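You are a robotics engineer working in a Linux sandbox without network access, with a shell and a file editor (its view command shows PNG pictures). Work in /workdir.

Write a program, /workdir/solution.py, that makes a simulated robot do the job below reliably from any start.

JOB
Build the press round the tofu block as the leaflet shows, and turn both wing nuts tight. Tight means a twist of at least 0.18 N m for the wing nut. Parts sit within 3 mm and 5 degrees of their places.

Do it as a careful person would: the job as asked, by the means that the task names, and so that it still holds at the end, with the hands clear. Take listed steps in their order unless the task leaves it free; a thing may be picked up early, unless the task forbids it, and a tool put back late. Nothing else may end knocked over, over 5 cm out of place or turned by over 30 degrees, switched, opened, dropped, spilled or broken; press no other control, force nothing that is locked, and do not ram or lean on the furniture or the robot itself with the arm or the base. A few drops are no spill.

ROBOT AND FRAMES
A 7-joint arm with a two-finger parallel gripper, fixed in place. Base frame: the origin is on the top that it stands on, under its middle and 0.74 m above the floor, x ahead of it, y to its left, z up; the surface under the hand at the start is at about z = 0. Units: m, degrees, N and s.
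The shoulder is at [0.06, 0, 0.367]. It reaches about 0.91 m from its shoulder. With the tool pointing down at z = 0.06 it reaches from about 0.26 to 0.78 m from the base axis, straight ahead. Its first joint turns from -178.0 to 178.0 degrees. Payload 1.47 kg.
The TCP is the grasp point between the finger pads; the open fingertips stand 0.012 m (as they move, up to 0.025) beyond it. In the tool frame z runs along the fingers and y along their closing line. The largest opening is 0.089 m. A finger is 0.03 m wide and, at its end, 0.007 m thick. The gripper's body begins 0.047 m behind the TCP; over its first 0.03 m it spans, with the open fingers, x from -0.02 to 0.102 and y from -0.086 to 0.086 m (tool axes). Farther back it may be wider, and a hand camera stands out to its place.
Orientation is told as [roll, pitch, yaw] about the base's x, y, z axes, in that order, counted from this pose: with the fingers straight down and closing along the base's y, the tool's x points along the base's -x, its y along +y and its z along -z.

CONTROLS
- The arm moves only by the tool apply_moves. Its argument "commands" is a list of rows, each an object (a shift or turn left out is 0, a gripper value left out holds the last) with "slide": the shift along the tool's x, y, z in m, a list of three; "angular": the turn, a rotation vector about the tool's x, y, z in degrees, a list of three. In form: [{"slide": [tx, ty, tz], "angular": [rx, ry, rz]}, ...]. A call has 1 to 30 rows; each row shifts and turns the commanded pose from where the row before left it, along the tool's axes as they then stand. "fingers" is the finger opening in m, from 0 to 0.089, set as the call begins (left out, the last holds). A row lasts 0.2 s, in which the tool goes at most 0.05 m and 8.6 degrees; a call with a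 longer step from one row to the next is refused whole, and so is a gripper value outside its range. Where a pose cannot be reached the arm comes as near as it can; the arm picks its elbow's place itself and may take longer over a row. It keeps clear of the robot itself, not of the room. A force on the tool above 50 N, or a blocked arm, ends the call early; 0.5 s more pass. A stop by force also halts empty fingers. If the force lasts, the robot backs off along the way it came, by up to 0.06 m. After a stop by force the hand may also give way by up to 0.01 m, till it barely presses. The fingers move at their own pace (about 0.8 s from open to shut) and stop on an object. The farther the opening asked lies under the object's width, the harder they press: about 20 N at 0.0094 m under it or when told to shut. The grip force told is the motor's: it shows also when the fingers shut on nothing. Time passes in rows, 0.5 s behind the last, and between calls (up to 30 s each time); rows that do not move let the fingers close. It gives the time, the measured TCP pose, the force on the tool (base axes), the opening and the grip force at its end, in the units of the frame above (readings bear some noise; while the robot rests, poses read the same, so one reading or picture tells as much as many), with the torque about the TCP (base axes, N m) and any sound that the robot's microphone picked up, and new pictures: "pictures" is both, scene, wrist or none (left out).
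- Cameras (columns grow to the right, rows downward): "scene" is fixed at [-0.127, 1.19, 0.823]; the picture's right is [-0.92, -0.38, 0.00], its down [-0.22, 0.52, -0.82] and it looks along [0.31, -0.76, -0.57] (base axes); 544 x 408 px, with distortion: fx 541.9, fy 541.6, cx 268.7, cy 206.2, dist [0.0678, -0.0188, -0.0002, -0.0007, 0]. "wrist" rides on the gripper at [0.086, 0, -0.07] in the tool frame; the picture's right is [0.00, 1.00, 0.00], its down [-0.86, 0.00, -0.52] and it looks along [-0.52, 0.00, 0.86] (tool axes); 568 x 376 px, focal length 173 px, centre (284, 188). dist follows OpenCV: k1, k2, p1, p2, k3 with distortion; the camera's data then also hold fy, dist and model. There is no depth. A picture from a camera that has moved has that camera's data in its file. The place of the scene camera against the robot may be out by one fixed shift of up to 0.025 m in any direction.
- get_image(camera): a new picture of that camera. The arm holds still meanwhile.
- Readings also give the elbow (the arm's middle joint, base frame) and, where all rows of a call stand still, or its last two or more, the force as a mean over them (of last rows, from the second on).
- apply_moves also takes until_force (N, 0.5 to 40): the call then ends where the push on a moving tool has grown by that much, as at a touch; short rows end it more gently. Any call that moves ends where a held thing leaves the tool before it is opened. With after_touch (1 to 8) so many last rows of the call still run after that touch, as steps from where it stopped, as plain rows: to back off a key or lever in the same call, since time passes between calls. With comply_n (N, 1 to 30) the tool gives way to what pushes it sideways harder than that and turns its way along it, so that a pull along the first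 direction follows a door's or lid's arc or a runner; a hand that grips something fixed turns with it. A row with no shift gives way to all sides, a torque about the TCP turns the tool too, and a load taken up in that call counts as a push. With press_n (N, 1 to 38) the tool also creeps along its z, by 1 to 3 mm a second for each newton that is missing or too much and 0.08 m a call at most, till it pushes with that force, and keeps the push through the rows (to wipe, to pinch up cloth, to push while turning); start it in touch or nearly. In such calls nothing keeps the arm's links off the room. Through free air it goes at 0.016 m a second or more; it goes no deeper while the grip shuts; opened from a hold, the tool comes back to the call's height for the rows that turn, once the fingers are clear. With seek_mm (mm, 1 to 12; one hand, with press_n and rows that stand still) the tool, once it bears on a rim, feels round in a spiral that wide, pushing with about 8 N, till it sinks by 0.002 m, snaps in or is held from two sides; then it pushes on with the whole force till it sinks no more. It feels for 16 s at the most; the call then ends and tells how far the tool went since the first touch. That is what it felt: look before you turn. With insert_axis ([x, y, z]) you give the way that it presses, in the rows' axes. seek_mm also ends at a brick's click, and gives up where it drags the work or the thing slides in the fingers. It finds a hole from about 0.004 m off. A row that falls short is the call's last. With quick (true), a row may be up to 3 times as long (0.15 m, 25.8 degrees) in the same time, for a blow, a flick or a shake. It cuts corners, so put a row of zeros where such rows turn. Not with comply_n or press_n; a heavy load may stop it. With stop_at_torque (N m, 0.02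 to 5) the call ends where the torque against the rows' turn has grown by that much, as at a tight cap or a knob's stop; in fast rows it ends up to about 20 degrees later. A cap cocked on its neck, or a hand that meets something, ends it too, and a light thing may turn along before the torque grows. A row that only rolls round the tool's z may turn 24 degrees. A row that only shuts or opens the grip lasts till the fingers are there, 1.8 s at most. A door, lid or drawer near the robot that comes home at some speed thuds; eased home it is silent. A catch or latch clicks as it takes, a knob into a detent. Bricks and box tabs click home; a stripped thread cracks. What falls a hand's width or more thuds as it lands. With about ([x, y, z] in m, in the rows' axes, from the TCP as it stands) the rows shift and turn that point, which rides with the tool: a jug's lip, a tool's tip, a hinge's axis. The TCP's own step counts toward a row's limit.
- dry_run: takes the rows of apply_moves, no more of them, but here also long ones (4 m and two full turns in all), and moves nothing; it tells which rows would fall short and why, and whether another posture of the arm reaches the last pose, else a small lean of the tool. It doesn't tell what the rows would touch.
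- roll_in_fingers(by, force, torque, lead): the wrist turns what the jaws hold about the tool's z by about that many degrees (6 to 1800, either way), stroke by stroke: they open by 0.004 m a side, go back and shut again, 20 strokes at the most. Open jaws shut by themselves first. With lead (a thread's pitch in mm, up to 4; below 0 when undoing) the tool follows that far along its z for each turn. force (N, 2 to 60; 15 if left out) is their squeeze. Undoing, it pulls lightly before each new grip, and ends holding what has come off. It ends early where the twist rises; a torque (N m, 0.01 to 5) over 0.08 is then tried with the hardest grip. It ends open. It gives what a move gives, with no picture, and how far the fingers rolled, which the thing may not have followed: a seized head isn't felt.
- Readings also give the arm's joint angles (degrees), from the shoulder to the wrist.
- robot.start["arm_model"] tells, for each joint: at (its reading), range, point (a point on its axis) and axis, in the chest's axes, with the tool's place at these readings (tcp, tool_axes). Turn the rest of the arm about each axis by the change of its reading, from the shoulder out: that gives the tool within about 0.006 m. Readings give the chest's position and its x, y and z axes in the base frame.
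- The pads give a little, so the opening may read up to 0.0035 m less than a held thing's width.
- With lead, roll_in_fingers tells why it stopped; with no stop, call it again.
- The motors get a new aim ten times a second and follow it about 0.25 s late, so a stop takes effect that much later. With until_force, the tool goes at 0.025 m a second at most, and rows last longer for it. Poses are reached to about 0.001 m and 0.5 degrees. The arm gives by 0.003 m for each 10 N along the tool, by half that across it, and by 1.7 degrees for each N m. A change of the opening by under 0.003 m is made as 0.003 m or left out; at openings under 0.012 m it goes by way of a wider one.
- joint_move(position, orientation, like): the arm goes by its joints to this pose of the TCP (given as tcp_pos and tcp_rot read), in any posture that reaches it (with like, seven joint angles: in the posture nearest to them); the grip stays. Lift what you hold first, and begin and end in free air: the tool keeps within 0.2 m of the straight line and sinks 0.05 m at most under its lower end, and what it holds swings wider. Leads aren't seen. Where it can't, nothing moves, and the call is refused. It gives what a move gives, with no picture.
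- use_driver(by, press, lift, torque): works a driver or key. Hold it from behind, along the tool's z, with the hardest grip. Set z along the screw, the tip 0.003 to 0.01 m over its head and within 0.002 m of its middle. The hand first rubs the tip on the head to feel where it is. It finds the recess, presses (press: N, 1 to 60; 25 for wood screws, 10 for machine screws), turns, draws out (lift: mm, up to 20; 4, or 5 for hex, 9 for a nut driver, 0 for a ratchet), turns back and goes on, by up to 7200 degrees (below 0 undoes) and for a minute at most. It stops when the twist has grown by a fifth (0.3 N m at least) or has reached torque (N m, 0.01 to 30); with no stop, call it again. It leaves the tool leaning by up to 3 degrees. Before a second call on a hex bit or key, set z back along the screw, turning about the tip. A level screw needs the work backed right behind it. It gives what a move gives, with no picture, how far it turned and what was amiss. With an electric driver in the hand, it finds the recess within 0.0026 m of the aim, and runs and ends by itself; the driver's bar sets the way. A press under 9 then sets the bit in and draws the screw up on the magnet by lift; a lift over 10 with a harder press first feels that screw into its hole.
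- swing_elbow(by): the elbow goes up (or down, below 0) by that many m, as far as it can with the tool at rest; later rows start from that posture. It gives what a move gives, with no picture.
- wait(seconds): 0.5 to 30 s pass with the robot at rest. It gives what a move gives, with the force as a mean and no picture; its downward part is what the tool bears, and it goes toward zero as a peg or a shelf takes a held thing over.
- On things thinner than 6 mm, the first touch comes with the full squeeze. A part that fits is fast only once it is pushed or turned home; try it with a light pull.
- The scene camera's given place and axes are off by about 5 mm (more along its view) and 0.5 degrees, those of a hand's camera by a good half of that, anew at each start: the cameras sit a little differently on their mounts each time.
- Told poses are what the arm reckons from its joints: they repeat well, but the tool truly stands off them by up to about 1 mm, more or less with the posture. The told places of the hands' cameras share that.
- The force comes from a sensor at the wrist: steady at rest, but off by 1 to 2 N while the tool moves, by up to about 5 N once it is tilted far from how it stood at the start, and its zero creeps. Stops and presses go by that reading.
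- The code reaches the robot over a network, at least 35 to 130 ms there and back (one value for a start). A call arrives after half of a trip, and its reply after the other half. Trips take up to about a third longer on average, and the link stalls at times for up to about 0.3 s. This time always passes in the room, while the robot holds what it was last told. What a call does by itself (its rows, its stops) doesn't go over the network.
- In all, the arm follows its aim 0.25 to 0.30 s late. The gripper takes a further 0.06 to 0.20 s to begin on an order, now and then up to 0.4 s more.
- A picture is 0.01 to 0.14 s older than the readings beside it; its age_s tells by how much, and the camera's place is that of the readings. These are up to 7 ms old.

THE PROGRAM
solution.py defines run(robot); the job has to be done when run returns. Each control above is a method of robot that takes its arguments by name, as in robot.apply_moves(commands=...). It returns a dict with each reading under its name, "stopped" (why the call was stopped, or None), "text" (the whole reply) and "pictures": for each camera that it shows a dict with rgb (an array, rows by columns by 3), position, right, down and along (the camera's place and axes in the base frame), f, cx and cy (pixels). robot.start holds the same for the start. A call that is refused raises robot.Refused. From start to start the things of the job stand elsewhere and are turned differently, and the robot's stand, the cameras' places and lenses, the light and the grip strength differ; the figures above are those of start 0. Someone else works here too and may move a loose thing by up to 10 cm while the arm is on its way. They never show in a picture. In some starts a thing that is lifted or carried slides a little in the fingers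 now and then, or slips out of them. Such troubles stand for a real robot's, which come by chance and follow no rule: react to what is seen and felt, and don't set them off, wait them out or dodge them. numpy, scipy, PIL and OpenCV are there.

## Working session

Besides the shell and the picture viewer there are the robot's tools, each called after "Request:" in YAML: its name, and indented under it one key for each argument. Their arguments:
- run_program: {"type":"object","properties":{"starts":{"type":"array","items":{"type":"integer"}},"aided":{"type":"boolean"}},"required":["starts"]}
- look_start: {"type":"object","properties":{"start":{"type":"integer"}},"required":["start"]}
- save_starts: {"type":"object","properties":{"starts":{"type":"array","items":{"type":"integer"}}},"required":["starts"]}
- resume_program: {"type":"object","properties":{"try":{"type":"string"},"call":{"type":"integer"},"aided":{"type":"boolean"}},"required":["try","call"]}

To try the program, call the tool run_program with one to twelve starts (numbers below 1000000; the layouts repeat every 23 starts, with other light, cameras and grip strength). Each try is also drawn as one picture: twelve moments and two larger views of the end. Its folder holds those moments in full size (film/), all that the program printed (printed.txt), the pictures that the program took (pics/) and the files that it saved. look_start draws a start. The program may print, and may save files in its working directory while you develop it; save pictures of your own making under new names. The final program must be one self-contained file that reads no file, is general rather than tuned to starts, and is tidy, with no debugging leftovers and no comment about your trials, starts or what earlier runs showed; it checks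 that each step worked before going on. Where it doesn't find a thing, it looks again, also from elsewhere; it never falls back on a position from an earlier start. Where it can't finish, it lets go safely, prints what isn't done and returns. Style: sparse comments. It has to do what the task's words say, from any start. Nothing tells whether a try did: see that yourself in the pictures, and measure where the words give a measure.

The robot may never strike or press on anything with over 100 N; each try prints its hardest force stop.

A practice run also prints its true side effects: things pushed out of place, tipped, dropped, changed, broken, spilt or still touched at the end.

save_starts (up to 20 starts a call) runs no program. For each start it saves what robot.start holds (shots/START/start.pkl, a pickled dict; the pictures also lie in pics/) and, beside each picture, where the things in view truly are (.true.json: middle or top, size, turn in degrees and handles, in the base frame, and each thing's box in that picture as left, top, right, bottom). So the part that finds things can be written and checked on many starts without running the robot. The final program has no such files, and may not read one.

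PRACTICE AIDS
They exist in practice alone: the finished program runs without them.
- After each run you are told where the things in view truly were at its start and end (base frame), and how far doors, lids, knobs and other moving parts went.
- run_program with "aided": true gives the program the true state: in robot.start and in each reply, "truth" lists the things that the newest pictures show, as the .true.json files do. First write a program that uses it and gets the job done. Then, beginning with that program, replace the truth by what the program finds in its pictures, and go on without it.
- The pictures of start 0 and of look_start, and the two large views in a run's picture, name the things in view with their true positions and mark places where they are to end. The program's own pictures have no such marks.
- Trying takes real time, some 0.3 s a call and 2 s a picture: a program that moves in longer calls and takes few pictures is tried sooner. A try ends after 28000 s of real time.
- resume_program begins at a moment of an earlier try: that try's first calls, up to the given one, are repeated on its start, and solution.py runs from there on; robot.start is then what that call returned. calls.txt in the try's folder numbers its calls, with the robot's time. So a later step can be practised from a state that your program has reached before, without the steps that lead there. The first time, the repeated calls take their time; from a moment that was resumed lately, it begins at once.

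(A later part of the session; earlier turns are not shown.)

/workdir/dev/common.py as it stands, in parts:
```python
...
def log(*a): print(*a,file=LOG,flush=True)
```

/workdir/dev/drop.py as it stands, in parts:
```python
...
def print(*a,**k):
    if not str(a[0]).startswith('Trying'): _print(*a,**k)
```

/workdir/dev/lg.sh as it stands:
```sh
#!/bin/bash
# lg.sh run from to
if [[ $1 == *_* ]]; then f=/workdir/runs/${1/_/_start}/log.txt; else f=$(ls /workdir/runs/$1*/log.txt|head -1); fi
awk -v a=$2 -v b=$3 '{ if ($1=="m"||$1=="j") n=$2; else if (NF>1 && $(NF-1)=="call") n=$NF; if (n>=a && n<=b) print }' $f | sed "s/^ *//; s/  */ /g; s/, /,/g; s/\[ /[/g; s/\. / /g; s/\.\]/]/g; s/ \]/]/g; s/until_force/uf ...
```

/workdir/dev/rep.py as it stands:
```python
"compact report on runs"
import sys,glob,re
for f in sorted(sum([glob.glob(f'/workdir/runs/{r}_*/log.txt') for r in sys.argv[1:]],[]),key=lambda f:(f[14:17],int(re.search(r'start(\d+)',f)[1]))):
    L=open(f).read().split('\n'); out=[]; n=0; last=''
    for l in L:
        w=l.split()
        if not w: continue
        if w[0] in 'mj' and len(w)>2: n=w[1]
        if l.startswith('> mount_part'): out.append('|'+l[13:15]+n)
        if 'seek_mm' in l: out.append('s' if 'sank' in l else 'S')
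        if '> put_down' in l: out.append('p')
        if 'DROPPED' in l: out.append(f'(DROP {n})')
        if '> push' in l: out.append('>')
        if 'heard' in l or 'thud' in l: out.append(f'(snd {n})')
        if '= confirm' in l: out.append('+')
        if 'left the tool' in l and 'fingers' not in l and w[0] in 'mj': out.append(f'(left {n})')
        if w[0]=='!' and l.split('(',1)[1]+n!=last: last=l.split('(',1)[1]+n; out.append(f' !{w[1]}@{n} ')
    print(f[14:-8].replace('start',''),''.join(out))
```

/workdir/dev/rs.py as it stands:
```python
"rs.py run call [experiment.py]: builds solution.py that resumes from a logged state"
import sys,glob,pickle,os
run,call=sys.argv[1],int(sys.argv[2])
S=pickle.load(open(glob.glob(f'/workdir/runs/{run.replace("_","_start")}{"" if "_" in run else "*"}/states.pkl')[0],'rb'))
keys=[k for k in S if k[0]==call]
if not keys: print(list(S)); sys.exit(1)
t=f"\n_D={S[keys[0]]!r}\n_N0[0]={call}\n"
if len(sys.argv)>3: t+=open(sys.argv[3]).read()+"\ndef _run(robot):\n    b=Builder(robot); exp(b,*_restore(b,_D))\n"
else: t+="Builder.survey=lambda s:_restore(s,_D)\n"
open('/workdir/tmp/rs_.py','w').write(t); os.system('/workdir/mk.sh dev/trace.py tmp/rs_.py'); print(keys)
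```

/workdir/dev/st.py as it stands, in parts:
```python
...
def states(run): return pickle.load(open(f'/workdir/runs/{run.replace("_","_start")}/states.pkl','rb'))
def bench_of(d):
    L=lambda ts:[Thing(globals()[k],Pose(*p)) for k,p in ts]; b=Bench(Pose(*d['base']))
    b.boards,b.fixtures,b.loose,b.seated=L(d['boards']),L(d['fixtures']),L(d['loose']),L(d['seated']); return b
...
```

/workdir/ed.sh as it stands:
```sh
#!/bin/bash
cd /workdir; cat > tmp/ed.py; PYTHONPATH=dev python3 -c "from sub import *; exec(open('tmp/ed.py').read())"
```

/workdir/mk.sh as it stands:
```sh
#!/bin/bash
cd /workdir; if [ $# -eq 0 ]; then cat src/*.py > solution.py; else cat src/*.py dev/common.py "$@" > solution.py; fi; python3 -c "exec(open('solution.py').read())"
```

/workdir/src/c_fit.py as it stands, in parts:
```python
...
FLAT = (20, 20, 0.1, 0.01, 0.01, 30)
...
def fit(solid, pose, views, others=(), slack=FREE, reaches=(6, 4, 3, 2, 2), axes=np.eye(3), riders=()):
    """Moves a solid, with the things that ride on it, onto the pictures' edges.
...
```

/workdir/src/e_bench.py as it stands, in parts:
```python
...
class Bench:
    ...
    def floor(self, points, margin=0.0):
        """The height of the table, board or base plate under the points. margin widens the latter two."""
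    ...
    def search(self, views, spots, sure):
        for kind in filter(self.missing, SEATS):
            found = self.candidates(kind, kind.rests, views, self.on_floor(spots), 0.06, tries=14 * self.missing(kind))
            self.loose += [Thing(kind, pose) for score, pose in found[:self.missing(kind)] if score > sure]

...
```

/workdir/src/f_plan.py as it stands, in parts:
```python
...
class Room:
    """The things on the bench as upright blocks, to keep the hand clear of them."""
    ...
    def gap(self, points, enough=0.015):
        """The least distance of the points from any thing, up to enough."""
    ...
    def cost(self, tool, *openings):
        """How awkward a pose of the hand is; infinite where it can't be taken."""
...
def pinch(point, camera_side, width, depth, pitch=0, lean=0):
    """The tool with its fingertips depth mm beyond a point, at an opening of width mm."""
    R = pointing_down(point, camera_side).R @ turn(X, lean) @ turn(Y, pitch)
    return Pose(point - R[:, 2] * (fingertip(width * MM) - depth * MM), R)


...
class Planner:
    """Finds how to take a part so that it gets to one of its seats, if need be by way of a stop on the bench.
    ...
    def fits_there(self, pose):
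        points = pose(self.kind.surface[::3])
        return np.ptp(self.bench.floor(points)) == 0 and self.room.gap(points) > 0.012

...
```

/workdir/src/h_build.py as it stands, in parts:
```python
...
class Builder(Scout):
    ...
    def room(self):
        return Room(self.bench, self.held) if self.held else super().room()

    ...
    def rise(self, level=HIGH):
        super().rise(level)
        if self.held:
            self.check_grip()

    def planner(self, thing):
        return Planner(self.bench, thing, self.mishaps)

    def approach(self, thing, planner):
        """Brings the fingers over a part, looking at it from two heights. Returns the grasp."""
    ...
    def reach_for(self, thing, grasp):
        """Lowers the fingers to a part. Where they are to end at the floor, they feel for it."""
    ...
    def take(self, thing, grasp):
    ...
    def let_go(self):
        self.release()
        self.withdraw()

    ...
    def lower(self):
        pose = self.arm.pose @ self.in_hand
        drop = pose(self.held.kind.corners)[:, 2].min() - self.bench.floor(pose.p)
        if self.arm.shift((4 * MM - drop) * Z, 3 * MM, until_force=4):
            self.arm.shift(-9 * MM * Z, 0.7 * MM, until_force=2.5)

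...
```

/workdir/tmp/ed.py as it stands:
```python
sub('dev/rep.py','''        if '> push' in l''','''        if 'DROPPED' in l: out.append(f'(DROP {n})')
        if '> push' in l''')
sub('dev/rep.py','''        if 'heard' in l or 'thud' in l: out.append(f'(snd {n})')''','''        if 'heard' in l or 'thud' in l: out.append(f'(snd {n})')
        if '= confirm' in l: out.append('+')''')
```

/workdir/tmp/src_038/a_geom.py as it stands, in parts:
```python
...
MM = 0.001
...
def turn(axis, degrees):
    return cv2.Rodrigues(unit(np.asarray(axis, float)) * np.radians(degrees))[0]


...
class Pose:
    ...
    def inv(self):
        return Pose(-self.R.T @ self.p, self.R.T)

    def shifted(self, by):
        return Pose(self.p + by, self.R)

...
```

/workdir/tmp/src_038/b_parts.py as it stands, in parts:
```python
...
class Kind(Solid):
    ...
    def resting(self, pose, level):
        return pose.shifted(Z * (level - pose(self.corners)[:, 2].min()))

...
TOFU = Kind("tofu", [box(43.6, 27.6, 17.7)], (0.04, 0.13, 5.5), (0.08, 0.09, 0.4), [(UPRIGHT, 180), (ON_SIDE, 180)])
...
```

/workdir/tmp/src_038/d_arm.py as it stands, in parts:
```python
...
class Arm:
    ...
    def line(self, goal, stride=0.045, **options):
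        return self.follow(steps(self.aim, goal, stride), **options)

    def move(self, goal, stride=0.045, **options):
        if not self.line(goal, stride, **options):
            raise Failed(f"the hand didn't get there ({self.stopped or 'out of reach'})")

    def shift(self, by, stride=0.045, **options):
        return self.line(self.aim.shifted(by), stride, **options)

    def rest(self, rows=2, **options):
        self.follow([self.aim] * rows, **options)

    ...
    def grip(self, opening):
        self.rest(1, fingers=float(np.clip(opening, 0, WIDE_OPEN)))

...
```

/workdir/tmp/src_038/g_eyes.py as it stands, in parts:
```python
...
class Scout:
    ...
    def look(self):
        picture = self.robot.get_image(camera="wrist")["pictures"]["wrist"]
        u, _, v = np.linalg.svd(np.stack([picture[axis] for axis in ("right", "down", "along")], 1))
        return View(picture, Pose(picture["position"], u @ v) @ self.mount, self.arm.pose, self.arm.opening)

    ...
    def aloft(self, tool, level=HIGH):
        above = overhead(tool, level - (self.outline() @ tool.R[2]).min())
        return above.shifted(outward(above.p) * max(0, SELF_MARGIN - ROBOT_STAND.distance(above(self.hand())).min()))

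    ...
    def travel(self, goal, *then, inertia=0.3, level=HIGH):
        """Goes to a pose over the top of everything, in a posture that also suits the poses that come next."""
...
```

Request:
run_program:
  starts: [6,7,10,11,14,15]
  aided: true

```text
start 6: the program ran to its end; ended at 388 s after 203 calls; force stops 0; side effects: none; picture: runs/040_start6/film.png
truly, at the start (base frame, m): tofu press base middle [0.306, 0.286, 0.07], turned -18.0 degrees; tofu block middle [0.226, 0.061, 0.028], turned -104.0 degrees; long mould side middle [0.191, 0.585, 0.041], turned -92.0 degrees; short mould side middle [0.341, 0.581, 0.037], turned -92.0 degrees; black collar middle [0.372, 0.064, 0.016], turned 171.0 degrees; long mould side middle [0.266, 0.583, 0.041], turned -92.0 degrees; short mould side middle [0.416, 0.579, 0.037], turned -92.0 degrees; black collar middle [0.283, -0.074, 0.016], turned -88.0 degrees; press lid middle [0.218, -0.1, 0.03], turned -90.0 degrees; press bar middle [0.413, -0.03, 0.018], turned -90.0 degrees; wing nut middle [0.365, -0.037, 0.019], turned -132.0 degrees; wing nut middle [0.331, -0.185, 0.019], turned -141.0 degrees; green board middle [0.306, 0.602, 0.011], turned -92.0 degrees
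truly, at the end (base frame, m): tofu press base middle [0.306, 0.286, 0.07], turned -18.0 degrees; tofu block middle [0.306, 0.286, 0.046], turned 162.0 degrees; long mould side middle [0.295, 0.252, 0.051], turned 162.0 degrees; short mould side middle [0.341, 0.581, 0.037], turned -92.0 degrees; black collar middle [0.372, 0.064, 0.016], turned 171.0 degrees; long mould side middle [0.318, 0.323, 0.051], turned 162.0 degrees; short mould side middle [0.416, 0.579, 0.037], turned -92.0 degrees; black collar middle [0.283, -0.074, 0.016], turned -88.0 degrees; press lid middle [0.218, -0.1, 0.03], turned -90.0 degrees; press bar middle [0.413, -0.03, 0.018], turned -90.0 degrees; wing nut middle [0.363, -0.04, 0.019], turned -132.0 degrees; wing nut middle [0.338, -0.204, 0.011], turned 144.0 degrees; tofu press leaflet middle [0.601, 0.302, 0.133], turned -89.0 degrees; teal board middle [0.313, -0.03, 0.005], turned -90.0 degrees; green board middle [0.306, 0.602, 0.011], turned -92.0 degrees
solution.py:1960: UserWarning: Gimbal lock detected. Setting third angle to zero since it is not possible to uniquely determine all angles.
  if not short: log(ind+'>',name,*[_fmt(x) for x in a],f'call {_LAST["n"]}')
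DONE
cpu 109 pics 53 clock 388.1

start 7: the program ran to its end; ended at 1007 s after 402 calls; force stops 0; side effects: none; picture: runs/040_start7/film.png
truly, at the start (base frame, m): tofu press base middle [0.338, -0.217, 0.07], turned -90.0 degrees; tofu block middle [0.191, -0.418, 0.028], turned 18.0 degrees; long mould side middle [0.196, 0.067, 0.041], turned -91.0 degrees; short mould side middle [0.346, 0.065, 0.037], turned -91.0 degrees; black collar middle [0.285, -0.397, 0.016], turned -106.0 degrees; long mould side middle [0.271, 0.066, 0.041], turned -91.0 degrees; short mould side middle [0.421, 0.064, 0.037], turned -91.0 degrees; black collar middle [0.271, -0.694, 0.016], turned -63.0 degrees; press lid middle [0.213, -0.549, 0.03], turned -35.0 degrees; press bar middle [0.448, -0.552, 0.018], turned 16.0 degrees; wing nut middle [0.297, -0.466, 0.019], turned 93.0 degrees; wing nut middle [0.32, -0.68, 0.019], turned 17.0 degrees; green board middle [0.311, 0.086, 0.011], turned -91.0 degrees; tofu press leaflet middle [0.588, -0.22, 0.133], turned -90.0 degrees
truly, at the end (base frame, m): tofu press base middle [0.338, -0.217, 0.07], turned -90.0 degrees; tofu block middle [0.338, -0.218, 0.046], turned -90.0 degrees; long mould side middle [0.196, 0.068, 0.041], turned -91.0 degrees; short mould side middle [0.346, 0.065, 0.037], turned -91.0 degrees; black collar middle [0.285, -0.397, 0.016], turned -106.0 degrees; long mould side middle [0.374, -0.217, 0.051], turned -90.0 degrees; short mould side middle [0.421, 0.064, 0.037], turned -91.0 degrees; black collar middle [0.271, -0.694, 0.016], turned -63.0 degrees; press lid middle [0.213, -0.549, 0.03], turned -35.0 degrees; press bar middle [0.448, -0.552, 0.018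], turned 16.0 degrees; wing nut middle [0.297, -0.463, 0.019], turned 93.0 degrees; wing nut middle [0.317, -0.681, 0.019], turned 17.0 degrees; green board middle [0.311, 0.086, 0.011], turned -91.0 degrees
STOP the long side couldn't be fitted
cpu 431 pics 93 clock 1006.9

start 10: the program ran to its end; ended at 446 s after 225 calls; force stops 0; side effects: none; picture: runs/040_start10/film.png
truly, at the start (base frame, m): tofu press base middle [0.337, 0.166, 0.07], turned -172.0 degrees; tofu block middle [0.236, -0.048, 0.028], turned 123.0 degrees; long mould side middle [0.198, 0.52, 0.041], turned -90.0 degrees; short mould side middle [0.348, 0.52, 0.037], turned -90.0 degrees; black collar middle [0.319, 0.02, 0.016], turned 110.0 degrees; long mould side middle [0.273, 0.52, 0.041], turned -90.0 degrees; short mould side middle [0.423, 0.52, 0.037], turned -90.0 degrees; black collar middle [0.492, -0.077, 0.006], turned -91.0 degrees; press lid middle [0.215, -0.252, 0.03], turned -16.0 degrees; press bar middle [0.384, -0.172, 0.018], turned 78.0 degrees; wing nut middle [0.27, -0.183, 0.019], turned -150.0 degrees; wing nut middle [0.453, -0.198, 0.019], turned 6.0 degrees; green board middle [0.313, 0.54, 0.011], turned -90.0 degrees; tofu press leaflet middle [0.596, 0.216, 0.133], turned -92.0 degrees
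truly, at the end (base frame, m): tofu press base middle [0.337, 0.166, 0.07], turned -172.0 degrees; tofu block middle [0.337, 0.165, 0.046], turned 8.0 degrees; long mould side middle [0.342, 0.13, 0.051], turned -172.0 degrees; short mould side middle [0.348, 0.52, 0.037], turned -90.0 degrees; black collar middle [0.319, 0.02, 0.016], turned 110.0 degrees; long mould side middle [0.333, 0.202, 0.051], turned -172.0 degrees; short mould side middle [0.423, 0.52, 0.037], turned -90.0 degrees; black collar middle [0.492, -0.077, 0.006], turned -91.0 degrees; press lid middle [0.215, -0.252, 0.03], turned -16.0 degrees; press bar middle [0.384, -0.172, 0.018], turned 78.0 degrees; wing nut middle [0.268, -0.185, 0.019], turned -150.0 degrees; wing nut middle [0.45, -0.198, 0.019], turned 6.0 degrees; tofu press leaflet middle [0.596, 0.216, 0.133], turned -92.0 degrees; teal board middle [0.299, -0.125, 0.005], turned -94.0 degrees
solution.py:1960: UserWarning: Gimbal lock detected. Setting third angle to zero since it is not possible to uniquely determine all angles.
  if not short: log(ind+'>',name,*[_fmt(x) for x in a],f'call {_LAST["n"]}')
DONE
cpu 157 pics 50 clock 446.4

start 11: the program ran to its end; ended at 1267 s after 413 calls; force stops 0; side effects: none; picture: runs/040_start11/film.png
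truly, at the start (base frame, m): tofu press base middle [0.335, 0.282, 0.07], turned -83.0 degrees; tofu block middle [0.237, 0.062, 0.028], turned 129.0 degrees; long mould side middle [0.198, 0.57, 0.041], turned -90.0 degrees; short mould side middle [0.348, 0.57, 0.037], turned -90.0 degrees; black collar middle [0.347, 0.06, 0.016], turned -40.0 degrees; long mould side middle [0.273, 0.57, 0.041], turned -90.0 degrees; short mould side middle [0.423, 0.57, 0.037], turned -90.0 degrees; black collar middle [0.453, 0.008, 0.016], turned -112.0 degrees; press lid middle [0.22, -0.09, 0.03], turned -80.0 degrees; press bar middle [0.404, -0.03, 0.018], turned -92.0 degrees; wing nut middle [0.315, -0.019, 0.019], turned 45.0 degrees; wing nut middle [0.478, -0.059, 0.009], turned 127.0 degrees; tofu press leaflet middle [0.595, 0.32, 0.133], turned -91.0 degrees
truly, at the end (base frame, m): tofu press base middle [0.335, 0.282, 0.07], turned -83.0 degrees; tofu block middle [0.336, 0.281, 0.046], turned 97.0 degrees; long mould side middle [0.3, 0.278, 0.051], turned -83.0 degrees; short mould side middle [0.329, 0.334, 0.055], turned -173.0 degrees; black collar middle [0.347, 0.06, 0.016], turned -40.0 degrees; long mould side middle [0.371, 0.287, 0.051], turned -83.0 degrees; short mould side middle [0.456, 0.221, 0.005], turned 98.0 degrees; black collar middle [0.453, 0.008, 0.016], turned -112.0 degrees; press lid middle [0.22, -0.09, 0.03], turned -80.0 degrees; press bar middle [0.404, -0.03, 0.018], turned -92.0 degrees; wing nut middle [0.313, -0.021, 0.019], turned 45.0 degrees; wing nut middle [0.478, -0.059, 0.009], turned 127.0 degrees; tofu press leaflet middle [0.596, 0.32, 0.133], turned -91.0 degrees; teal board middle [0.304, -0.027, 0.005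], turned -92.0 degrees
STOP the short side couldn't be fitted
cpu 785 pics 108 clock 1267.1

start 14: the program ran to its end; ended at 322 s after 172 calls; force stops 0; side effects: none; picture: runs/040_start14/film.png
truly, at the start (base frame, m): tofu press base middle [0.408, -0.011, 0.07], turned -130.0 degrees; tofu block middle [0.175, -0.169, 0.028], turned 152.0 degrees; long mould side middle [0.559, 0.292, 0.041], turned -136.0 degrees; short mould side middle [0.664, 0.184, 0.037], turned -136.0 degrees; black collar middle [0.311, -0.136, 0.016], turned 56.0 degrees; long mould side middle [0.611, 0.238, 0.041], turned -136.0 degrees; short mould side middle [0.716, 0.131, 0.037], turned -136.0 degrees; black collar middle [0.136, -0.241, 0.016], turned 83.0 degrees; press lid middle [0.023, -0.291, 0.03], turned -133.0 degrees; press bar middle [0.274, -0.388, 0.018], turned 131.0 degrees; wing nut middle [0.137, -0.427, 0.009], turned -97.0 degrees; wing nut middle [0.077, -0.342, 0.019], turned 34.0 degrees; tofu press leaflet middle [0.614, -0.218, 0.133], turned -135.0 degrees; teal board middle [0.2, -0.243, 0.005], turned -135.0 degrees
truly, at the end (base frame, m): tofu press base middle [0.408, -0.011, 0.07], turned -130.0 degrees; tofu block middle [0.407, -0.011, 0.046], turned 50.0 degrees; long mould side middle [0.38, 0.012, 0.051], turned -130.0 degrees; short mould side middle [0.664, 0.184, 0.037], turned -136.0 degrees; long mould side middle [0.435, -0.034, 0.051], turned -130.0 degrees; short mould side middle [0.716, 0.131, 0.037], turned -136.0 degrees; black collar middle [0.136, -0.241, 0.016], turned 83.0 degrees; press lid middle [0.023, -0.291, 0.03], turned -133.0 degrees; press bar middle [0.274, -0.388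, 0.018], turned 131.0 degrees; wing nut middle [0.079, -0.34, 0.019], turned 34.0 degrees; tofu press leaflet middle [0.614, -0.218, 0.133], turned -135.0 degrees; teal board middle [0.2, -0.243, 0.005], turned -135.0 degrees; green board middle [0.654, 0.223, 0.011], turned -136.0 degrees
DONE
cpu 85 pics 43 clock 321.9

start 15: the program ran to its end; ended at 337 s after 173 calls; force stops 0; side effects: none; picture: runs/040_start15/film.png
truly, at the start (base frame, m): tofu press base middle [0.34, -0.319, 0.07], turned 179.0 degrees; tofu block middle [0.113, -0.218, 0.028], turned 179.0 degrees; long mould side middle [0.67, -0.198, 0.041], turned -180.0 degrees; short mould side middle [0.67, -0.348, 0.037], turned -180.0 degrees; black collar middle [0.152, -0.389, 0.016], turned -175.0 degrees; long mould side middle [0.67, -0.273, 0.041], turned -180.0 degrees; short mould side middle [0.67, -0.423, 0.037], turned -180.0 degrees; black collar middle [-0.062, -0.456, 0.016], turned -151.0 degrees; press lid middle [-0.091, -0.237, 0.03], turned -163.0 degrees; press bar middle [0.042, -0.487, 0.017], turned 69.0 degrees; wing nut middle [0.073, -0.316, 0.019], turned -93.0 degrees; wing nut middle [-0.039, -0.386, 0.019], turned -115.0 degrees; tofu press leaflet middle [0.381, -0.595, 0.133], turned -179.0 degrees; teal board middle [0.037, -0.312, 0.005], turned 179.0 degrees
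truly, at the end (base frame, m): tofu press base middle [0.34, -0.319, 0.07], turned 179.0 degrees; tofu block middle [0.339, -0.32, 0.046], turned 179.0 degrees; long mould side middle [0.338, -0.355, 0.051], turned 178.0 degrees; short mould side middle [0.67, -0.348, 0.037], turned 180.0 degrees; black collar middle [0.152, -0.389, 0.016], turned -175.0 degrees; long mould side middle [0.34, -0.283, 0.051], turned 178.0 degrees; short mould side middle [0.67, -0.423, 0.037], turned 180.0 degrees; black collar middle [-0.062, -0.456, 0.016], turned -151.0 degrees; press lid middle [-0.091, -0.237, 0.03], turned -163.0 degrees; press bar middle [0.042, -0.487, 0.017], turned 69.0 degrees; wing nut middle [0.073, -0.313, 0.019], turned -93.0 degrees; wing nut middle [-0.038, -0.384, 0.019], turned -115.0 degrees; tofu press leaflet middle [0.381, -0.595, 0.133], turned -179.0 degrees; teal board middle [0.037, -0.312, 0.005], turned 179.0 degrees; green board middle [0.69, -0.313, 0.011], turned 180.0 degrees
DONE
cpu 83 pics 46 clock 336.5
```

```bash
cd /workdir; python3 dev/rep.py 040
```

```text
040_6 |to38(left 53)(left 54)+|lo65+|lo100(DROP 117) !travel@117 pp+
040_7 |to38+|lo73+|lo114 !approach@121  !approach@134  !approach@147  !approach@160 >>>>>>>>>>>> !mount_part@389 
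040_10 |to38+|lo78+|lo107(snd 123)(DROP 124) !travel@124 >pp+
040_11 |to38+|lo70+|lo97+|sh132s+|sh158(snd 174)(DROP 175) !travel@175 >>>>>>>>>>>>>>> !mount_part@411 
040_14 |to38(left 55)(left 56)(left 58) !travel@59 +|lo100+|lo124(DROP 139) !attempt@139 +
040_15 |to38 !reach_for@46 +|lo87(DROP 103) !attempt@103 +|lo134+
```

```bash
cd /workdir; dev/lg.sh 040_7 114 185 150 | grep -v 'travel\|^[mj] \|look_\|^[a-z].* rpy' | head -30; echo; dev/lg.sh 040_14 48 64 170; echo; dev/lg.sh 040_15 43 46 170
```

```text
= confirm 0.9032 [0.3 -36 50.5] rpy [0.1 0.4 179.9] TRUE d [0.3 -0 -0.7] yaw -90.0 tilt 0 v30
> mount_part long side call 115
> find long side call 115
> attempt long side [195.5 67.3 40.9] rpy [-0 0 -90.7] call 115
> approach long side [195.5 67.3 40.9] rpy [-0 0 -90.7]  call 115
= recognise 0.8925 long side [195.3 67.6 41] rpy [0 -0 -90.7] TRUE d [-0.7 0.6 -0] yaw -91.0 tilt 0 v31
! approach Failed("the hand didnt get there (stopped in row 9: the arm was blocked (arm near the robots body); the commanded pose is now the measured 
! attempt Failed("the hand didnt get there (stopped in row 9: the arm was blocked (arm near the robots body); the commanded pose is now the measured o
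> recover long side [195.3 67.6 41] rpy [0 -0 -90.7] call 121
> find long side call 129
> attempt long side [195.2 67.5 40.9] rpy [0.1 -0.1 89.4] call 129
> approach long side [195.2 67.5 40.9] rpy [0.1 -0.1 89.4]  call 129
= recognise 0.9119 long side [195.9 67.5 41] rpy [-0 -0 89.3] TRUE d [-0.1 0.5 0] yaw -91.0 tilt 0 v34
! approach Failed("the hand didnt get there (out of reach)")
! attempt Failed("the hand didnt get there (out of reach)")
> recover long side [195.9 67.5 41] rpy [-0 -0 89.3] call 134
> find long side call 142
> attempt long side [195.1 67.8 41] rpy [0 -0 89.4] call 142
> approach long side [195.1 67.8 41] rpy [0 -0 89.4]  call 142
= recognise 0.8902 long side [195.2 67.8 41] rpy [-0 0 89.2] TRUE d [-0.8 0.8 -0] yaw -91.0 tilt 0 v37
! approach Failed("the hand didnt get there (out of reach)")
! attempt Failed("the hand didnt get there (out of reach)")
> recover long side [195.2 67.8 41] rpy [-0 0 89.2] call 147
> find long side call 155
> attempt long side [195.3 67.6 41] rpy [0 -0 89.4] call 155
> approach long side [195.3 67.6 41] rpy [0 -0 89.4]  call 155
= recognise 0.9154 long side [195.6 67.6 41] rpy [-0 -0 89.3] TRUE d [-0.4 0.6 0] yaw -91.0 tilt 0 v40
! approach Failed("the hand didnt get there (stopped in row 9: the arm was blocked (arm near the robots body); the commanded pose is now the measured 
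! attempt Failed("the hand didnt get there (stopped in row 9: the arm was blocked (arm near the robots body); the commanded pose is now the measured o
> recover long side [195.6 67.6 41] rpy [-0 -0 89.3] call 160

m 48 5 [0 0 0] {fingers: 0.0568} [164.1 -163.7 39.6] [-0.3,20.1,-28.4] w 56.7 g 0.1 F [0.1,0.0,0.0] T [0.0,0.01,0.01] 
m 49 2 [0 0 0] {} [164.1 -163.7 39.6] [-0.3,20.1,-28.4] w 56.7 g 0.1 F [0.1,-0.1,0.0] T [0.01,0.0,0.01] 
m 50 5 [0 0 0] {fingers: 0.0537} [164.1 -163.7 39.7] [-0.3,20.1,-28.3] w 53.1 g 1.3 F [-0.1,-0.1,0.7] T [0.01,-0.03,0.0] 
m 51 2 [0 0 0] {} [164.1 -163.7 39.7] [-0.3,20.1,-28.3] w 53.1 g 1.1 F [0.0,-0.1,0.7] T [0.0,-0.02,0.02] 
m 52 5 [0 0 0] {fingers: 0.0506} [164.1 -163.7 39.9] [-0.3,20.1,-28.3] w 52.1 g 3.9 F [-0.1,0.4,0.2] T [-0.05,-0.06,0.03] stopped in row 5: the held thing left the tool; 
m 53 2 [0 0 0] {} [164.1 -163.7 40] [-0.3,20.1,-28.3] w 51.2 g 2.9 F [0.1,0.3,0.1] T [-0.04,0.04,0.04] 
m 54 5 [0 0 0] {fingers: 0.0475} [164.5 -163.6 40.1] [-0.3,20.1,-28.3] w 50.4 g 8.3 F [0.2,0.1,0.5] T [0.01,0.01,0.0] stopped in row 5: the held thing left the tool; the 
m 55 2 [0 0 0] {} [164.6 -163.7 40.4] [-0.3,20.1,-28.3] w 50.0 g 5.5 F [0.3,0.1,0.3] T [-0.04,0.0,0.01] stopped in row 2: the held thing left the tool; the commande
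m 56 5 [5.5 -0.1 -15] {uf: 15} [164.4 -163.1 53] [-0.3,20.1,-28.2] w 50.4 g 6.5 F [0.2,0.0,-0.3] T [0.04,0.06,0.0] stopped in row 5: the held thing left the tool; the com
= inspect_grip 0.6189 vs grasp [0.8 -0.2 -0.9] rpy [-0.3 0.1 0.1] TRUE d [-0.6 0.8 12.2] yaw 152.0 tilt 0 v17
> line_up [0 0 46] rpy [0 0 180] call 57
> travel [400.4 -19.2 130.5] rpy [-179.7 -20.1 -129.9] [400.4 -19.2 58.8] rpy [-179.7 -20.1 -129.9] call 57
m 58 6 [-1.4 -17.1 -82.9] {} [164.3 -162.8 117.3] [-0.5,19.9,-28.2] w 47.3 g 0.2 F [-0.1,-0.1,-0.2] T [0.03,0.0,-0.01] stopped in row 4: the held thing left the tool; the
m 59 3 [-24.3 -17.3 -22.9] {} [182.9 -192.6 130.3] [-0.4,20.1,-28.3] w 47.3 g 0.0 F [0.2,0.0,-0.2] T [0.0,0.03,0.01] 
! travel Lost("the tofu isnt in the fingers")
! line_up Lost("the tofu isnt in the fingers")
! attempt Lost("the tofu isnt in the fingers")
> recover tofu [174.4 -168.2 40.2] rpy [-0 -0 152] call 59
m 60 1 [0 0 0] {fingers: 0.067} [182.9 -192.6 130.3] [-0.5,20.0,-28.3] w 67.2 g 0.0 F [0.2,0.1,-0.3] T [0.0,0.02,0.02] 
m 61 5 [26.5 -0.6 -73.2] {} [182.8 -191.9 208.7] [-0.5,20.0,-28.3] w 67.2 g 0.1 F [0.1,0.1,-0.2] T [0.0,0.01,0.01] 
m 62 1 [0 0 0] {fingers: 0.089} [183 -192.2 208.5] [-0.5,20.0,-28.3] w 88.8 g 0.1 F [0.1,0.0,-0.3] T [0.01,0.02,0.01] 
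> look_round [0.1842 -0.1838 0.081] call 62
> look_at [0.1842 -0.1838 0.081] -80 call 62
> travel [219.1 -147.6 250] rpy [-180 0 -136] call 62
j 63 [235 -162 250] [2 -12 -39 141 170 -49 -74] [1 -0 -1 -0 -1 -0 1] w 88.8 g 0.0 
m 64 1 [1.2 21.6 0] {} [219.7 -147.8 249.6] [0.0,0.1,43.9] w 88.8 g 0.1 F [0.2,-0.1,0.2] T [0.01,0.03,0.01] 

m 43 10 [-4 0.3 47.9] {uf: 6} [113.3 -218.4 70.6] [-0.1,4.7,89.6] w 88.6 g 0.1 F [0.2,-0.5,-0.4] T [0.07,0.02,-0.02] 
= recognise 0.8356 tofu [114.1 -217.7 27.8] rpy [0 0 179.3] TRUE d [1.1 0.3 -0.2] yaw 179.0 tilt 0 v16
> reach_for tofu [114.1 -217.7 27.8] rpy [0 0 179.3]  call 44
m 45 2 [-0.6 0 6] {fingers: 0.089} [113.7 -218.9 65] [-0.1,4.8,89.5] w 88.6 g 0.1 F [-0.2,-0.4,-0.6] T [0.04,-0.03,-0.02] 
m 46 18 [-3 0 33.9] {uf: 4} [115.2 -219.3 55.9] [-0.4,4.5,89.1] w 88.9 g 0.5 F [-0.3,-0.2,-0.5] T [0.0,0.02,0.0] stopped in row 9 F
! reach_for Failed("the fingers didnt get down to the tofu")
! attempt Failed("the fingers didnt get down to the tofu")
> recover tofu [114.1 -217.7 27.8] rpy [0 0 179.3] call 46
```

```bash
cd /workdir; cat > dev/tofus.py <<'E'
import glob,re,sys
for f in sorted(glob.glob('/workdir/runs/*/log.txt')):
    if f[14:17]<sys.argv[1]: continue
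    on=0; out=[]
    for l in open(f):
        if '> take tofu' in l: on=1; out=[]; rot=None; n=0
        elif on and l.split()[0] in 'mj':
            w,g=re.search(r' w ([\d.-]+) g ([\d.-]+)',l).groups(); c=re.search(r"'fingers': ([\d.]+)",l)
            if rot is None: rot=[round(float(x)) for x in re.search(r'\] \[([^\]]*)\] w',l)[1].split(',')]
            z=' [0. 0. 0.]' in l
            if z and not c and n==0: out.append(f'{float(w):.0f}:{g}'+'!'*('left' in l))
            if not z:
                n+=1
                if n<=5: out.append('|'*(n==1)+f'{float(w):.0f}:{g}'+'!'*('left' in l))
            if c and n: print(f[14:-8].replace('start',''),rot[:2],*out,n); on=0
E
python3 dev/tofus.py 025; dev/lg.sh 040_7 115 121 250 | grep '^[mj]';  dev/lg.sh 040_7 129 134 250 | grep '^[mj]'; dev/lg.sh 040_7 142 147 250 | grep '^[mj]'
```

```text
025_0 [-6, 15] |64:0.1 1
025_0 [0, 10] |68:0.1 1
025_0 [0, 10] |68:0.0 1
025_1 [12, 15] |64:0.0 1
025_1 [-12, 15] |64:0.1 1
025_2 [0, 10] |68:0.0 1
025_3 [0, 10] |68:0.0 1
025_3 [1, 10] |68:0.1 1
025_3 [0, 10] |68:0.0 1
025_4 [-6, 15] |64:0.0 1
025_6 [0, 10] |68:0.0 1
025_7 [0, 20] |68:0.1 1
025_9 [0, 10] |68:0.1 1
025_9 [0, 7] |68:0.1 1
030_1 [-19, 0] |69:0.0 1
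030_1 [0, 20] |67:0.1 1
030_2 [0, 20] |67:0.1 1
030_4 [-15, 10] |69:0.1 1
034_12 [-15, 10] 62:0.0 60:0.8 57:2.0 54:3.6 51:5.3 |50:8.5! 51:0.1! 51:0.0 51:0.1 51:0.0 6
034_12 [15, 10] 62:0.0 59:0.6 56:1.7 54:3.2! |54:1.3! 53:0.0 53:0.1 53:0.0 53:0.1 5
034_12 [-20, -1] 64:0.0 60:0.5 57:1.5 55:1.7 |54:0.7! 1
034_12 [20, 0] 63:0.1 60:0.0 56:1.8 64:1.0! 53:4.5 |52:3.0! 50:0.1 50:0.1 3
034_13 [-22, 0] 64:0.1 61:0.0 58:2.5! 55:3.0! 53:5.1 |53:5.2 53:5.6 53:5.2 53:5.0 53:5.1 11
034_16 [0, 10] 57:0.0 54:1.3 51:3.0 49:4.6 |49:4.5 49:4.3 49:4.7 49:4.8 49:4.7 11
034_17 [-22, 0] 64:0.1 61:0.4 57:1.6 56:2.6 52:5.4 |52:5.4 52:5.6 52:5.5 52:4.2! 52:3.9 8
034_17 [0, 10] 57:0.1 54:0.6 52:2.3 49:5.0 |49:4.3 49:4.0 49:3.6 49:4.0 49:4.2 11
034_20 [15, 10] 62:0.1 60:0.4 56:1.6 54:3.3 52:5.5 |51:3.5 51:3.4 51:3.3 51:3.2 51:2.7 12
034_22 [0, 20] 57:0.1 51:0.2 51:2.5 49:4.0 |49:3.5 49:4.4 49:3.9 49:4.3 49:4.4 13
038_0 [0, -15] 89:0.0 86:0.9 84:2.6 81:2.3 79:3.5 |79:2.9 79:3.1 79:3.6 79:2.6 78:2.6 11
038_12 [0, -15] 89:0.0 85:1.3 83:1.2 81:3.0 78:3.7 |78:3.5 78:3.9 78:4.0 78:3.7 78:3.8 18
038_16 [0, 10] 57:0.1 53:8.3 52:3.0 |51:2.1 51:2.2 51:2.1 51:2.4 51:2.1 12
038_3 [0, 20] 57:0.7 54:1.5 52:2.8 49:5.0 |48:5.4 48:5.4 48:4.9 48:5.0 48:5.2 12
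038_5 [0, 10] 57:0.0 54:1.8 52:2.3 49:4.7 |49:4.2 49:4.5 49:3.8 49:4.5 49:4.0 11
038_8 [0, -5] 88:0.1 86:0.9 83:1.3 80:3.1 |80:2.6 80:2.8 80:2.8 80:2.4 80:2.6 13
040_10 [0, 20] 57:0.1 54:1.1 51:2.4 49:5.2 |49:4.9 49:5.2 49:4.5 49:5.0 49:4.9 19
040_11 [0, 10] 57:0.2 53:2.0 50:3.4 48:5.6 |48:4.7 48:5.1 48:6.1 48:4.6 48:4.8 11
040_14 [0, 20] 57:0.1 53:1.1 51:2.9 50:5.5! |50:6.5! 47:0.2! 47:0.0 3
040_14 [0, 20] 57:0.0 54:0.8 50:3.1 48:4.0 |48:3.4 48:3.8 48:3.9 48:3.5 48:3.8 11
040_15 [0, -15] 89:0.0 86:0.6 84:1.7 80:2.5 78:3.8 |78:3.7 78:3.3 78:4.0 78:3.4 78:3.2 11
040_6 [0, 10] 56:0.1 53:1.4 55:1.9! |57:1.3! 52:1.6 52:2.4 52:1.9 52:2.5 7
040_7 [0, 10] 57:0.1 53:1.1 50:3.0 |50:3.9 50:3.3 50:4.3 50:3.8 50:3.4 16
m 116 6 [0.2 0 -81.9] {} [373 -217.6 209.7] [0.0,0.0,89.7] w 22.0 g 0.1 F [-0.1,-0.6,-0.3] T [0.08,-0.02,0.01] 
j 117 [246 113 210] [-26 -14 49 148 -164 -42 102] [-2 -0 2 0 1 -0 -1] w 22.0 g 0.1 
m 118 1 [-8 -12.9 0] {} [233.7 105.4 209.7] [-0.1,0.0,-90.8] w 22.0 g 0.1 F [0.0,-0.1,0.4] T [0.02,0.0,0.02] 
m 119 4 [-23.3 -37.3 53.1] {fingers: 0.022} [195.3 82.4 157] [-0.2,0.0,-90.8] w 22.0 g 0.1 F [-0.1,-0.6,-0.2] T [0.11,-0.01,0.01] 
m 121 10 [0.3 -0.3 47.9] {uf: 6} [194.9 82.7 122.9] [-0.1,0.0,-90.8] w 22.0 g 0.1 F [0.1,-0.4,0.0] T [0.05,0.01,0.01] stopped in row 9: the arm was blocked (arm near the robots 
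j 130 [260 122 197] [-36 -8 63 145 -169 -39 -72] [3 1 -3 0 -1 0 1] w 88.8 g 0.0 
m 131 1 [10.5 16.9 0] {} [243.5 111.1 197] [-0.1,-0.1,89.6] w 88.8 g 0.1 F [0.1,-0.4,0.0] T [0.06,0.02,0.02] 
m 132 4 [29.6 47.3 40.3] {fingers: 0.022} [195 81.6 156.9] [0.0,-0.1,89.5] w 22.0 g 0.0 F [0.1,-0.5,0.2] T [0.07,0.02,0.02] 
m 134 10 [-0.1 -0.6 48] {uf: 6} [196.4 82.2 116.1] [0.0,-0.1,89.6] w 22.0 g 0.1 F [0.0,-0.3,0.0] T [0.04,0.01,0.01] 
j 143 [260 123 198] [-36 -8 63 145 -169 -39 108] [-1 0 1 -0 -0 -0 0] w 88.4 g 0.1 
m 144 1 [-10.8 -17.1 0] {} [242.8 111.3 197.6] [-0.1,-0.1,-90.8] w 88.4 g 0.0 F [-0.1,-0.3,-0.1] T [0.05,-0.01,0.01] 
m 145 4 [-29.6 -47.3 40.5] {fingers: 0.022} [195.5 82.6 157.4] [-0.1,-0.1,-90.8] w 21.6 g 0.1 F [-0.1,-0.6,0.1] T [0.1,-0.01,0.02] 
m 147 10 [0 0.1 48] {uf: 6} [195.9 83.5 115.8] [0.2,0.1,-90.8] w 21.6 g 0.1 F [0.0,-0.5,-0.2] T [0.08,-0.01,0.01] 
```

```bash
cd /workdir; ls runs | tr '\n' ' ' | cut -c1-1500; grep -l -i 'tofu' dev/e*.py; ls runs/013_start9 runs/016_start9; cat dev/tofu_only.py; grep -il 'dent\|crush\|spoil' runs/*/*.txt | head
```

```text
003_start1 004_start1 005_start1 006_start0 006_start2 006_start5 006_start7 007_start1 007_start10 007_start11 007_start12 007_start13 007_start3 007_start4 007_start6 007_start8 007_start9 008_start14 008_start15 008_start16 008_start17 008_start18 008_start19 008_start20 008_start21 008_start22 009_start7 010_start7 011_start9 012_start15 013_start9 014_start15 014_start19 014_start22 015_start9 016_start5 016_start9 017_start5 018_start5 019_start5 020_start5 021_start5 022_start9 023_start5 024_start5 025_start0 025_start1 025_start2 025_start3 025_start4 025_start6 025_start7 025_start9 026_start1 027_start1 028_start1 029_start1 030_start1 030_start2 030_start4 031_start2 032_start4 033_start3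 034_start12 034_start13 034_start16 034_start17 034_start20 034_start22 035_start0 035_start12 035_start13 035_start8 036_start0 036_start12 036_start13 037_start12 038_start0 038_start12 038_start16 038_start3 038_start5 038_start8 039_start3 040_start10 040_start11 040_start14 040_start15 040_start6 040_start7 
dev/e4.py
dev/e5.py
dev/e8.py
runs/013_start9:
calls.txt
film
film.png
log.txt
pics
printed.txt
solution.py
views.pkl

runs/016_start9:
calls.txt
film
film.png
log.txt
pics
printed.txt
solution.py
states.pkl
views.pkl

_pl=Bench.parts_left
Bench.parts_left=lambda s:[k for k in _pl(s) if k is TOFU]
```

```bash
cd /workdir; cat > dev/e35.py <<'E'
def exp(b,*_):
    arm=b.arm; th=b.bench.seated.pop(); b.bench.loose.append(th)
    first=True
    for pitch,depth,dy in [(0,28,0),(0,20,0),(0,32,0),(10,28,0),(20,28,0),(20,22,0),(30,24,0),(0,28,2),(20,28,2),(20,22,-2),(10,28,-2),(10,22,2)]:
        tool=th.pose@Pose(dy*MM*Y)@pinch(TOFU.high*Z,0,55,depth,pitch)
        if first: b.travel(b.aloft(tool),tool); first=False
        arm.move(tool.shifted(0.045*Z),0.02,fingers=0.067); v=b.look(); th.pose=fit(TOFU,th.pose,[v],slack=FLAT)[0]
        tool=th.pose@Pose(dy*MM*Y)@pinch(TOFU.high*Z,0,55,depth,pitch)
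        arm.move(tool.shifted(0.04*Z),0.02); arm.move(tool,0.01); out=[]
        def rec(): out.append(f"{arm.opening*1000:.0f}:{arm.squeeze}"+'!'*bool(arm.stopped))
        for o in 56.8,53.7,50.6,47.5:
            arm.rest(5,fingers=o*MM); rec(); arm.rest(2); rec()
        out.append('|'); arm.shift(0.016*Z,4*MM); rec(); arm.shift(0.03*Z,0.02); rec(); arm.line(tool,0.01); rec(); arm.grip(0.067); arm.shift(0.045*Z,0.01)
        print(pitch,depth,dy,*out)
    b.rise()
E
python3 dev/rs.py 040_11 71 dev/e35.py
```

```text
[(71, 'mount_part'), (71, 'approach')]
```

Request:
resume_program:
  try: "040_start11"
  call: 71

```text
start 11: the program ran to its end; ended at 150 s after 6 calls; force stops 0; side effects: tp base is still touched; picture: runs/041_start11/film.png
truly, at the start (base frame, m): tofu press base middle [0.335, 0.282, 0.07], turned -83.0 degrees; tofu block middle [0.237, 0.062, 0.028], turned 129.0 degrees; long mould side middle [0.198, 0.57, 0.041], turned -90.0 degrees; short mould side middle [0.348, 0.57, 0.037], turned -90.0 degrees; black collar middle [0.347, 0.06, 0.016], turned -40.0 degrees; long mould side middle [0.273, 0.57, 0.041], turned -90.0 degrees; short mould side middle [0.423, 0.57, 0.037], turned -90.0 degrees; black collar middle [0.453, 0.008, 0.016], turned -112.0 degrees; press lid middle [0.22, -0.09, 0.03], turned -80.0 degrees; press bar middle [0.404, -0.03, 0.018], turned -92.0 degrees; wing nut middle [0.315, -0.019, 0.019], turned 45.0 degrees; wing nut middle [0.478, -0.059, 0.009], turned 127.0 degrees; tofu press leaflet middle [0.595, 0.32, 0.133], turned -91.0 degrees
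truly, at the end (base frame, m): tofu press base middle [0.335, 0.282, 0.07], turned -83.0 degrees; tofu block middle [0.336, 0.281, 0.046], turned 97.0 degrees; long mould side middle [0.198, 0.57, 0.041], turned -90.0 degrees; short mould side middle [0.348, 0.57, 0.037], turned -90.0 degrees; long mould side middle [0.273, 0.57, 0.041], turned -90.0 degrees; short mould side middle [0.423, 0.57, 0.037], turned -90.0 degrees; press lid middle [0.22, -0.09, 0.03], turned -80.0 degrees; press bar middle [0.404, -0.03, 0.018], turned -92.0 degrees; wing nut middle [0.313, -0.021, 0.019], turned 45.0 degrees; tofu press leaflet middle [0.595, 0.32, 0.133], turned -91.0 degrees; green board middle [0.313, 0.59, 0.011], turned -90.0 degrees; teal board middle [0.304, -0.027, 0.005], turned -92.0 degrees
Traceback (most recent call last):
  File "solution.py", line 2016, in run
    try: _run(_R(robot))
         ~~~~^^^^^^^^^^^
  File "solution.py", line 2040, in _run
    b=Builder(robot); exp(b,*_restore(b,_D))
                      ~~~^^^^^^^^^^^^^^^^^^^
  File "solution.py", line 2031, in exp
    arm.move(tool.shifted(0.04*Z),0.02); arm.move(tool,0.01); out=[]
                                         ~~~~~~~~^^^^^^^^^^^
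  File "solution.py", line 820, in move
    raise Failed(f"the hand didn't get there ({self.stopped or 'out of reach'})")
<run_path>.Failed: the hand didn't get there (out of reach)

cpu 0 pics 1 clock 150.5
```

```bash
cd /workdir; ./ed.sh <<'E'
sub('dev/e35.py','''    first=True
''','''    first=True
    g=b.approach(th,b.planner(th)); b.reach_for(th,g); b.take(th,g)
    put=Pose([0.33,0.105,0.028],turn(Z,0)); tool=put@b.in_hand.inv()
    if b.room().cost(tool,0.067)==np.inf: put=put@Pose(R=turn(Z,180)); tool=put@b.in_hand.inv()
    b.travel(tool.shifted(0.04*Z),tool); b.lower(); b.let_go(); th.pose=Pose(put.p)
''')
E
python3 dev/rs.py 040_11 71 dev/e35.py
```

```text
[(71, 'mount_part'), (71, 'approach')]
```

```bash
cd /workdir/dev; export OMP_NUM_THREADS=1 OPENBLAS_NUM_THREADS=1; cat > t43.py <<'E'
from st import *
b=bench_of(states('040_11')[(71,'approach')]); b.seated.clear()
for p in [0.33,0.105,0.028],[0.43,0.09,0.028],[0.41,0.1,0.028]:
  print(p,Room(b).gap(Pose(p)(TOFU.surface)),np.ptp(b.floor(Pose(p)(TOFU.surface))),[round(Room(b).cost(Pose(p)@pinch(TOFU.high*Z,0,55,d,pi),0.067),1) for pi,d in ((0,32),(10,28),(20,28),(30,24))])
E
python3 t43.py
```

```text
[0.33, 0.105, 0.028] 0.0008094737864844509 0.01 [inf, inf, inf, inf]
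[0.43, 0.09, 0.028] 0.0 0.01 [inf, inf, inf, np.float64(2.5)]
[0.41, 0.1, 0.028] 0.0 0.0 [inf, inf, inf, inf]
```

```bash
cd /workdir/dev; export OMP_NUM_THREADS=1 OPENBLAS_NUM_THREADS=1; cat > t43.py <<'E'
from st import *
b=bench_of(states('040_11')[(71,'approach')]); th=b.seated.pop(); b.loose.append(th); P=Planner(b,th)
for p in P.spots:
  for yaw in range(0,360,45):
    po=TOFU.resting(Pose(p,turn(Z,yaw)),p[2]); c=[round(float(P.room.cost(po@pinch(TOFU.high*Z,0,55,d,pi),0.067)),1) for pi,d in ((0,32),(10,28),(20,28),(30,24))]
    if P.fits_there(po) and max(c)<1.5: print(po.p,yaw,c)
E
python3 t43.py
```

```text
[0.1605 0.3817 0.0177] 0 [0.2, 0.3, 0.4, 0.7]
[0.1605 0.3817 0.0177] 90 [0.2, 0.2, 0.5, 0.8]
[0.1605 0.3817 0.0177] 135 [0.2, 0.3, 0.7, 1.2]
[0.1605 0.3817 0.0177] 180 [0.2, 0.2, 0.4, 0.5]
[0.1605 0.3817 0.0177] 315 [0.2, 0.3, 0.5, 0.7]
[0.1605 0.3067 0.0177] 180 [0.5, 0.6, 0.6, 0.6]
[0.1605 0.3067 0.0177] 315 [0.5, 0.6, 0.5, 0.7]
[ 0.3105 -0.1183  0.0277] 90 [0.9, 1.2, 1.1, 0.7]
[ 0.3105 -0.1183  0.0277] 135 [0.9, 0.9, 0.8, 0.9]
[ 0.3105 -0.1183  0.0277] 180 [0.9, 1.0, 0.7, 0.9]
[ 0.3105 -0.1183  0.0277] 225 [0.9, 1.3, 1.3, 0.8]
```

```bash
cd /workdir; ./ed.sh <<'E'
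sub('dev/e35.py','''put=Pose([0.33,0.105,0.028],turn(Z,0))''','''put=Pose([0.16,0.382,0.0177],turn(Z,0))''')
sub('dev/e35.py','''    if b.room().cost(tool,0.067)==np.inf: put''','''    if tool.x[0]<0: put''')
E
python3 dev/rs.py 040_11 71 dev/e35.py
```

```text
[(71, 'mount_part'), (71, 'approach')]
```

Request:
resume_program:
  try: "040_start11"
  call: 71

```text
start 11: the program ran to its end; ended at 456 s after 238 calls; force stops 1, the hardest at 50 N; side effects: tp tofu broken; picture: runs/042_start11/film.png
truly, at the start (base frame, m): tofu press base middle [0.335, 0.282, 0.07], turned -83.0 degrees; tofu block middle [0.237, 0.062, 0.028], turned 129.0 degrees; long mould side middle [0.198, 0.57, 0.041], turned -90.0 degrees; short mould side middle [0.348, 0.57, 0.037], turned -90.0 degrees; black collar middle [0.347, 0.06, 0.016], turned -40.0 degrees; long mould side middle [0.273, 0.57, 0.041], turned -90.0 degrees; short mould side middle [0.423, 0.57, 0.037], turned -90.0 degrees; black collar middle [0.453, 0.008, 0.016], turned -112.0 degrees; press lid middle [0.22, -0.09, 0.03], turned -80.0 degrees; press bar middle [0.404, -0.03, 0.018], turned -92.0 degrees; wing nut middle [0.315, -0.019, 0.019], turned 45.0 degrees; wing nut middle [0.478, -0.059, 0.009], turned 127.0 degrees; tofu press leaflet middle [0.595, 0.32, 0.133], turned -91.0 degrees
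truly, at the end (base frame, m): tofu press base middle [0.335, 0.282, 0.07], turned -83.0 degrees; tofu block middle [0.151, 0.385, 0.017], turned 9.0 degrees; long mould side middle [0.198, 0.57, 0.041], turned -90.0 degrees; short mould side middle [0.348, 0.57, 0.037], turned -90.0 degrees; black collar middle [0.347, 0.06, 0.016], turned -40.0 degrees; long mould side middle [0.273, 0.57, 0.041], turned -90.0 degrees; short mould side middle [0.423, 0.57, 0.037], turned -90.0 degrees; black collar middle [0.453, 0.008, 0.016], turned -112.0 degrees; press lid middle [0.22, -0.09, 0.03], turned -80.0 degrees; press bar middle [0.404, -0.03, 0.018], turned -92.0 degrees; wing nut middle [0.313, -0.021, 0.019], turned 45.0 degrees; wing nut middle [0.478, -0.059, 0.009], turned 127.0 degrees; green board middle [0.313, 0.59, 0.011], turned -90.0 degrees
0 28 0 56:0.0 56:0.1 54:1.0 54:0.4 51:3.1 51:2.3 48:4.9 48:4.1 | 48:4.4 48:4.4 48:4.3
0 20 0 56:0.1 56:0.1 54:1.1 54:0.0 50:2.2 50:2.6 48:5.0 48:4.6 | 48:4.3 48:4.3 48:3.8
0 32 0 57:0.1 57:0.1 54:0.1! 54:0.7 51:2.1 51:3.0 48:4.2 48:4.5 | 48:4.1 48:3.5 48:4.3
10 28 0 57:0.0 57:0.0 54:0.1! 54:0.3 50:3.3 50:2.6 51:10.2! 49:3.9 | 49:3.8 49:3.9 49:3.6
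20 28 0 57:0.0 57:0.1 52:1.8 52:1.4 52:1.4! 51:1.7 47:16.4 44:15.9 | 52:10.5! 48:3.8 49:5.6
20 22 0 56:0.1 56:0.0 54:0.9 54:0.5 50:2.1 50:2.4 48:4.2 48:4.0 | 48:3.7 48:4.2 48:4.1
30 24 0 57:0.2 57:0.1 52:1.2 52:0.7 51:1.6! 51:2.1 48:4.3 48:4.6 | 48:4.9 48:4.2 48:4.9
0 28 2 57:0.0 57:0.1 54:0.7 54:0.2 51:2.1! 51:2.3 51:9.5! 49:3.9 | 48:3.7 48:3.6 49:4.7
20 28 2 56:0.1 57:0.4 54:0.1 54:0.5 51:2.3! 51:1.6 45:19.5 50:6.8! | 48:6.7! 48:0.2! 48:1.0!
20 22 -2 59:1.0 58:1.3 56:0.1! 56:0.1 52:2.5 52:2.3 50:0.1! 50:0.4 | 48:0.1 47:0.0 52:11.1
10 28 -2 56:0.6 56:0.2 54:0.6 54:1.1 50:1.9 50:1.4 51:4.5! 48:4.1 | 48:3.3 48:3.2 48:3.6
10 22 2 57:0.8 57:0.1 54:0.6 54:0.9 50:1.8 50:2.8 48:3.6 48:4.0 | 48:3.6 48:3.0 48:3.2
cpu 3 pics 15 clock 455.8
```

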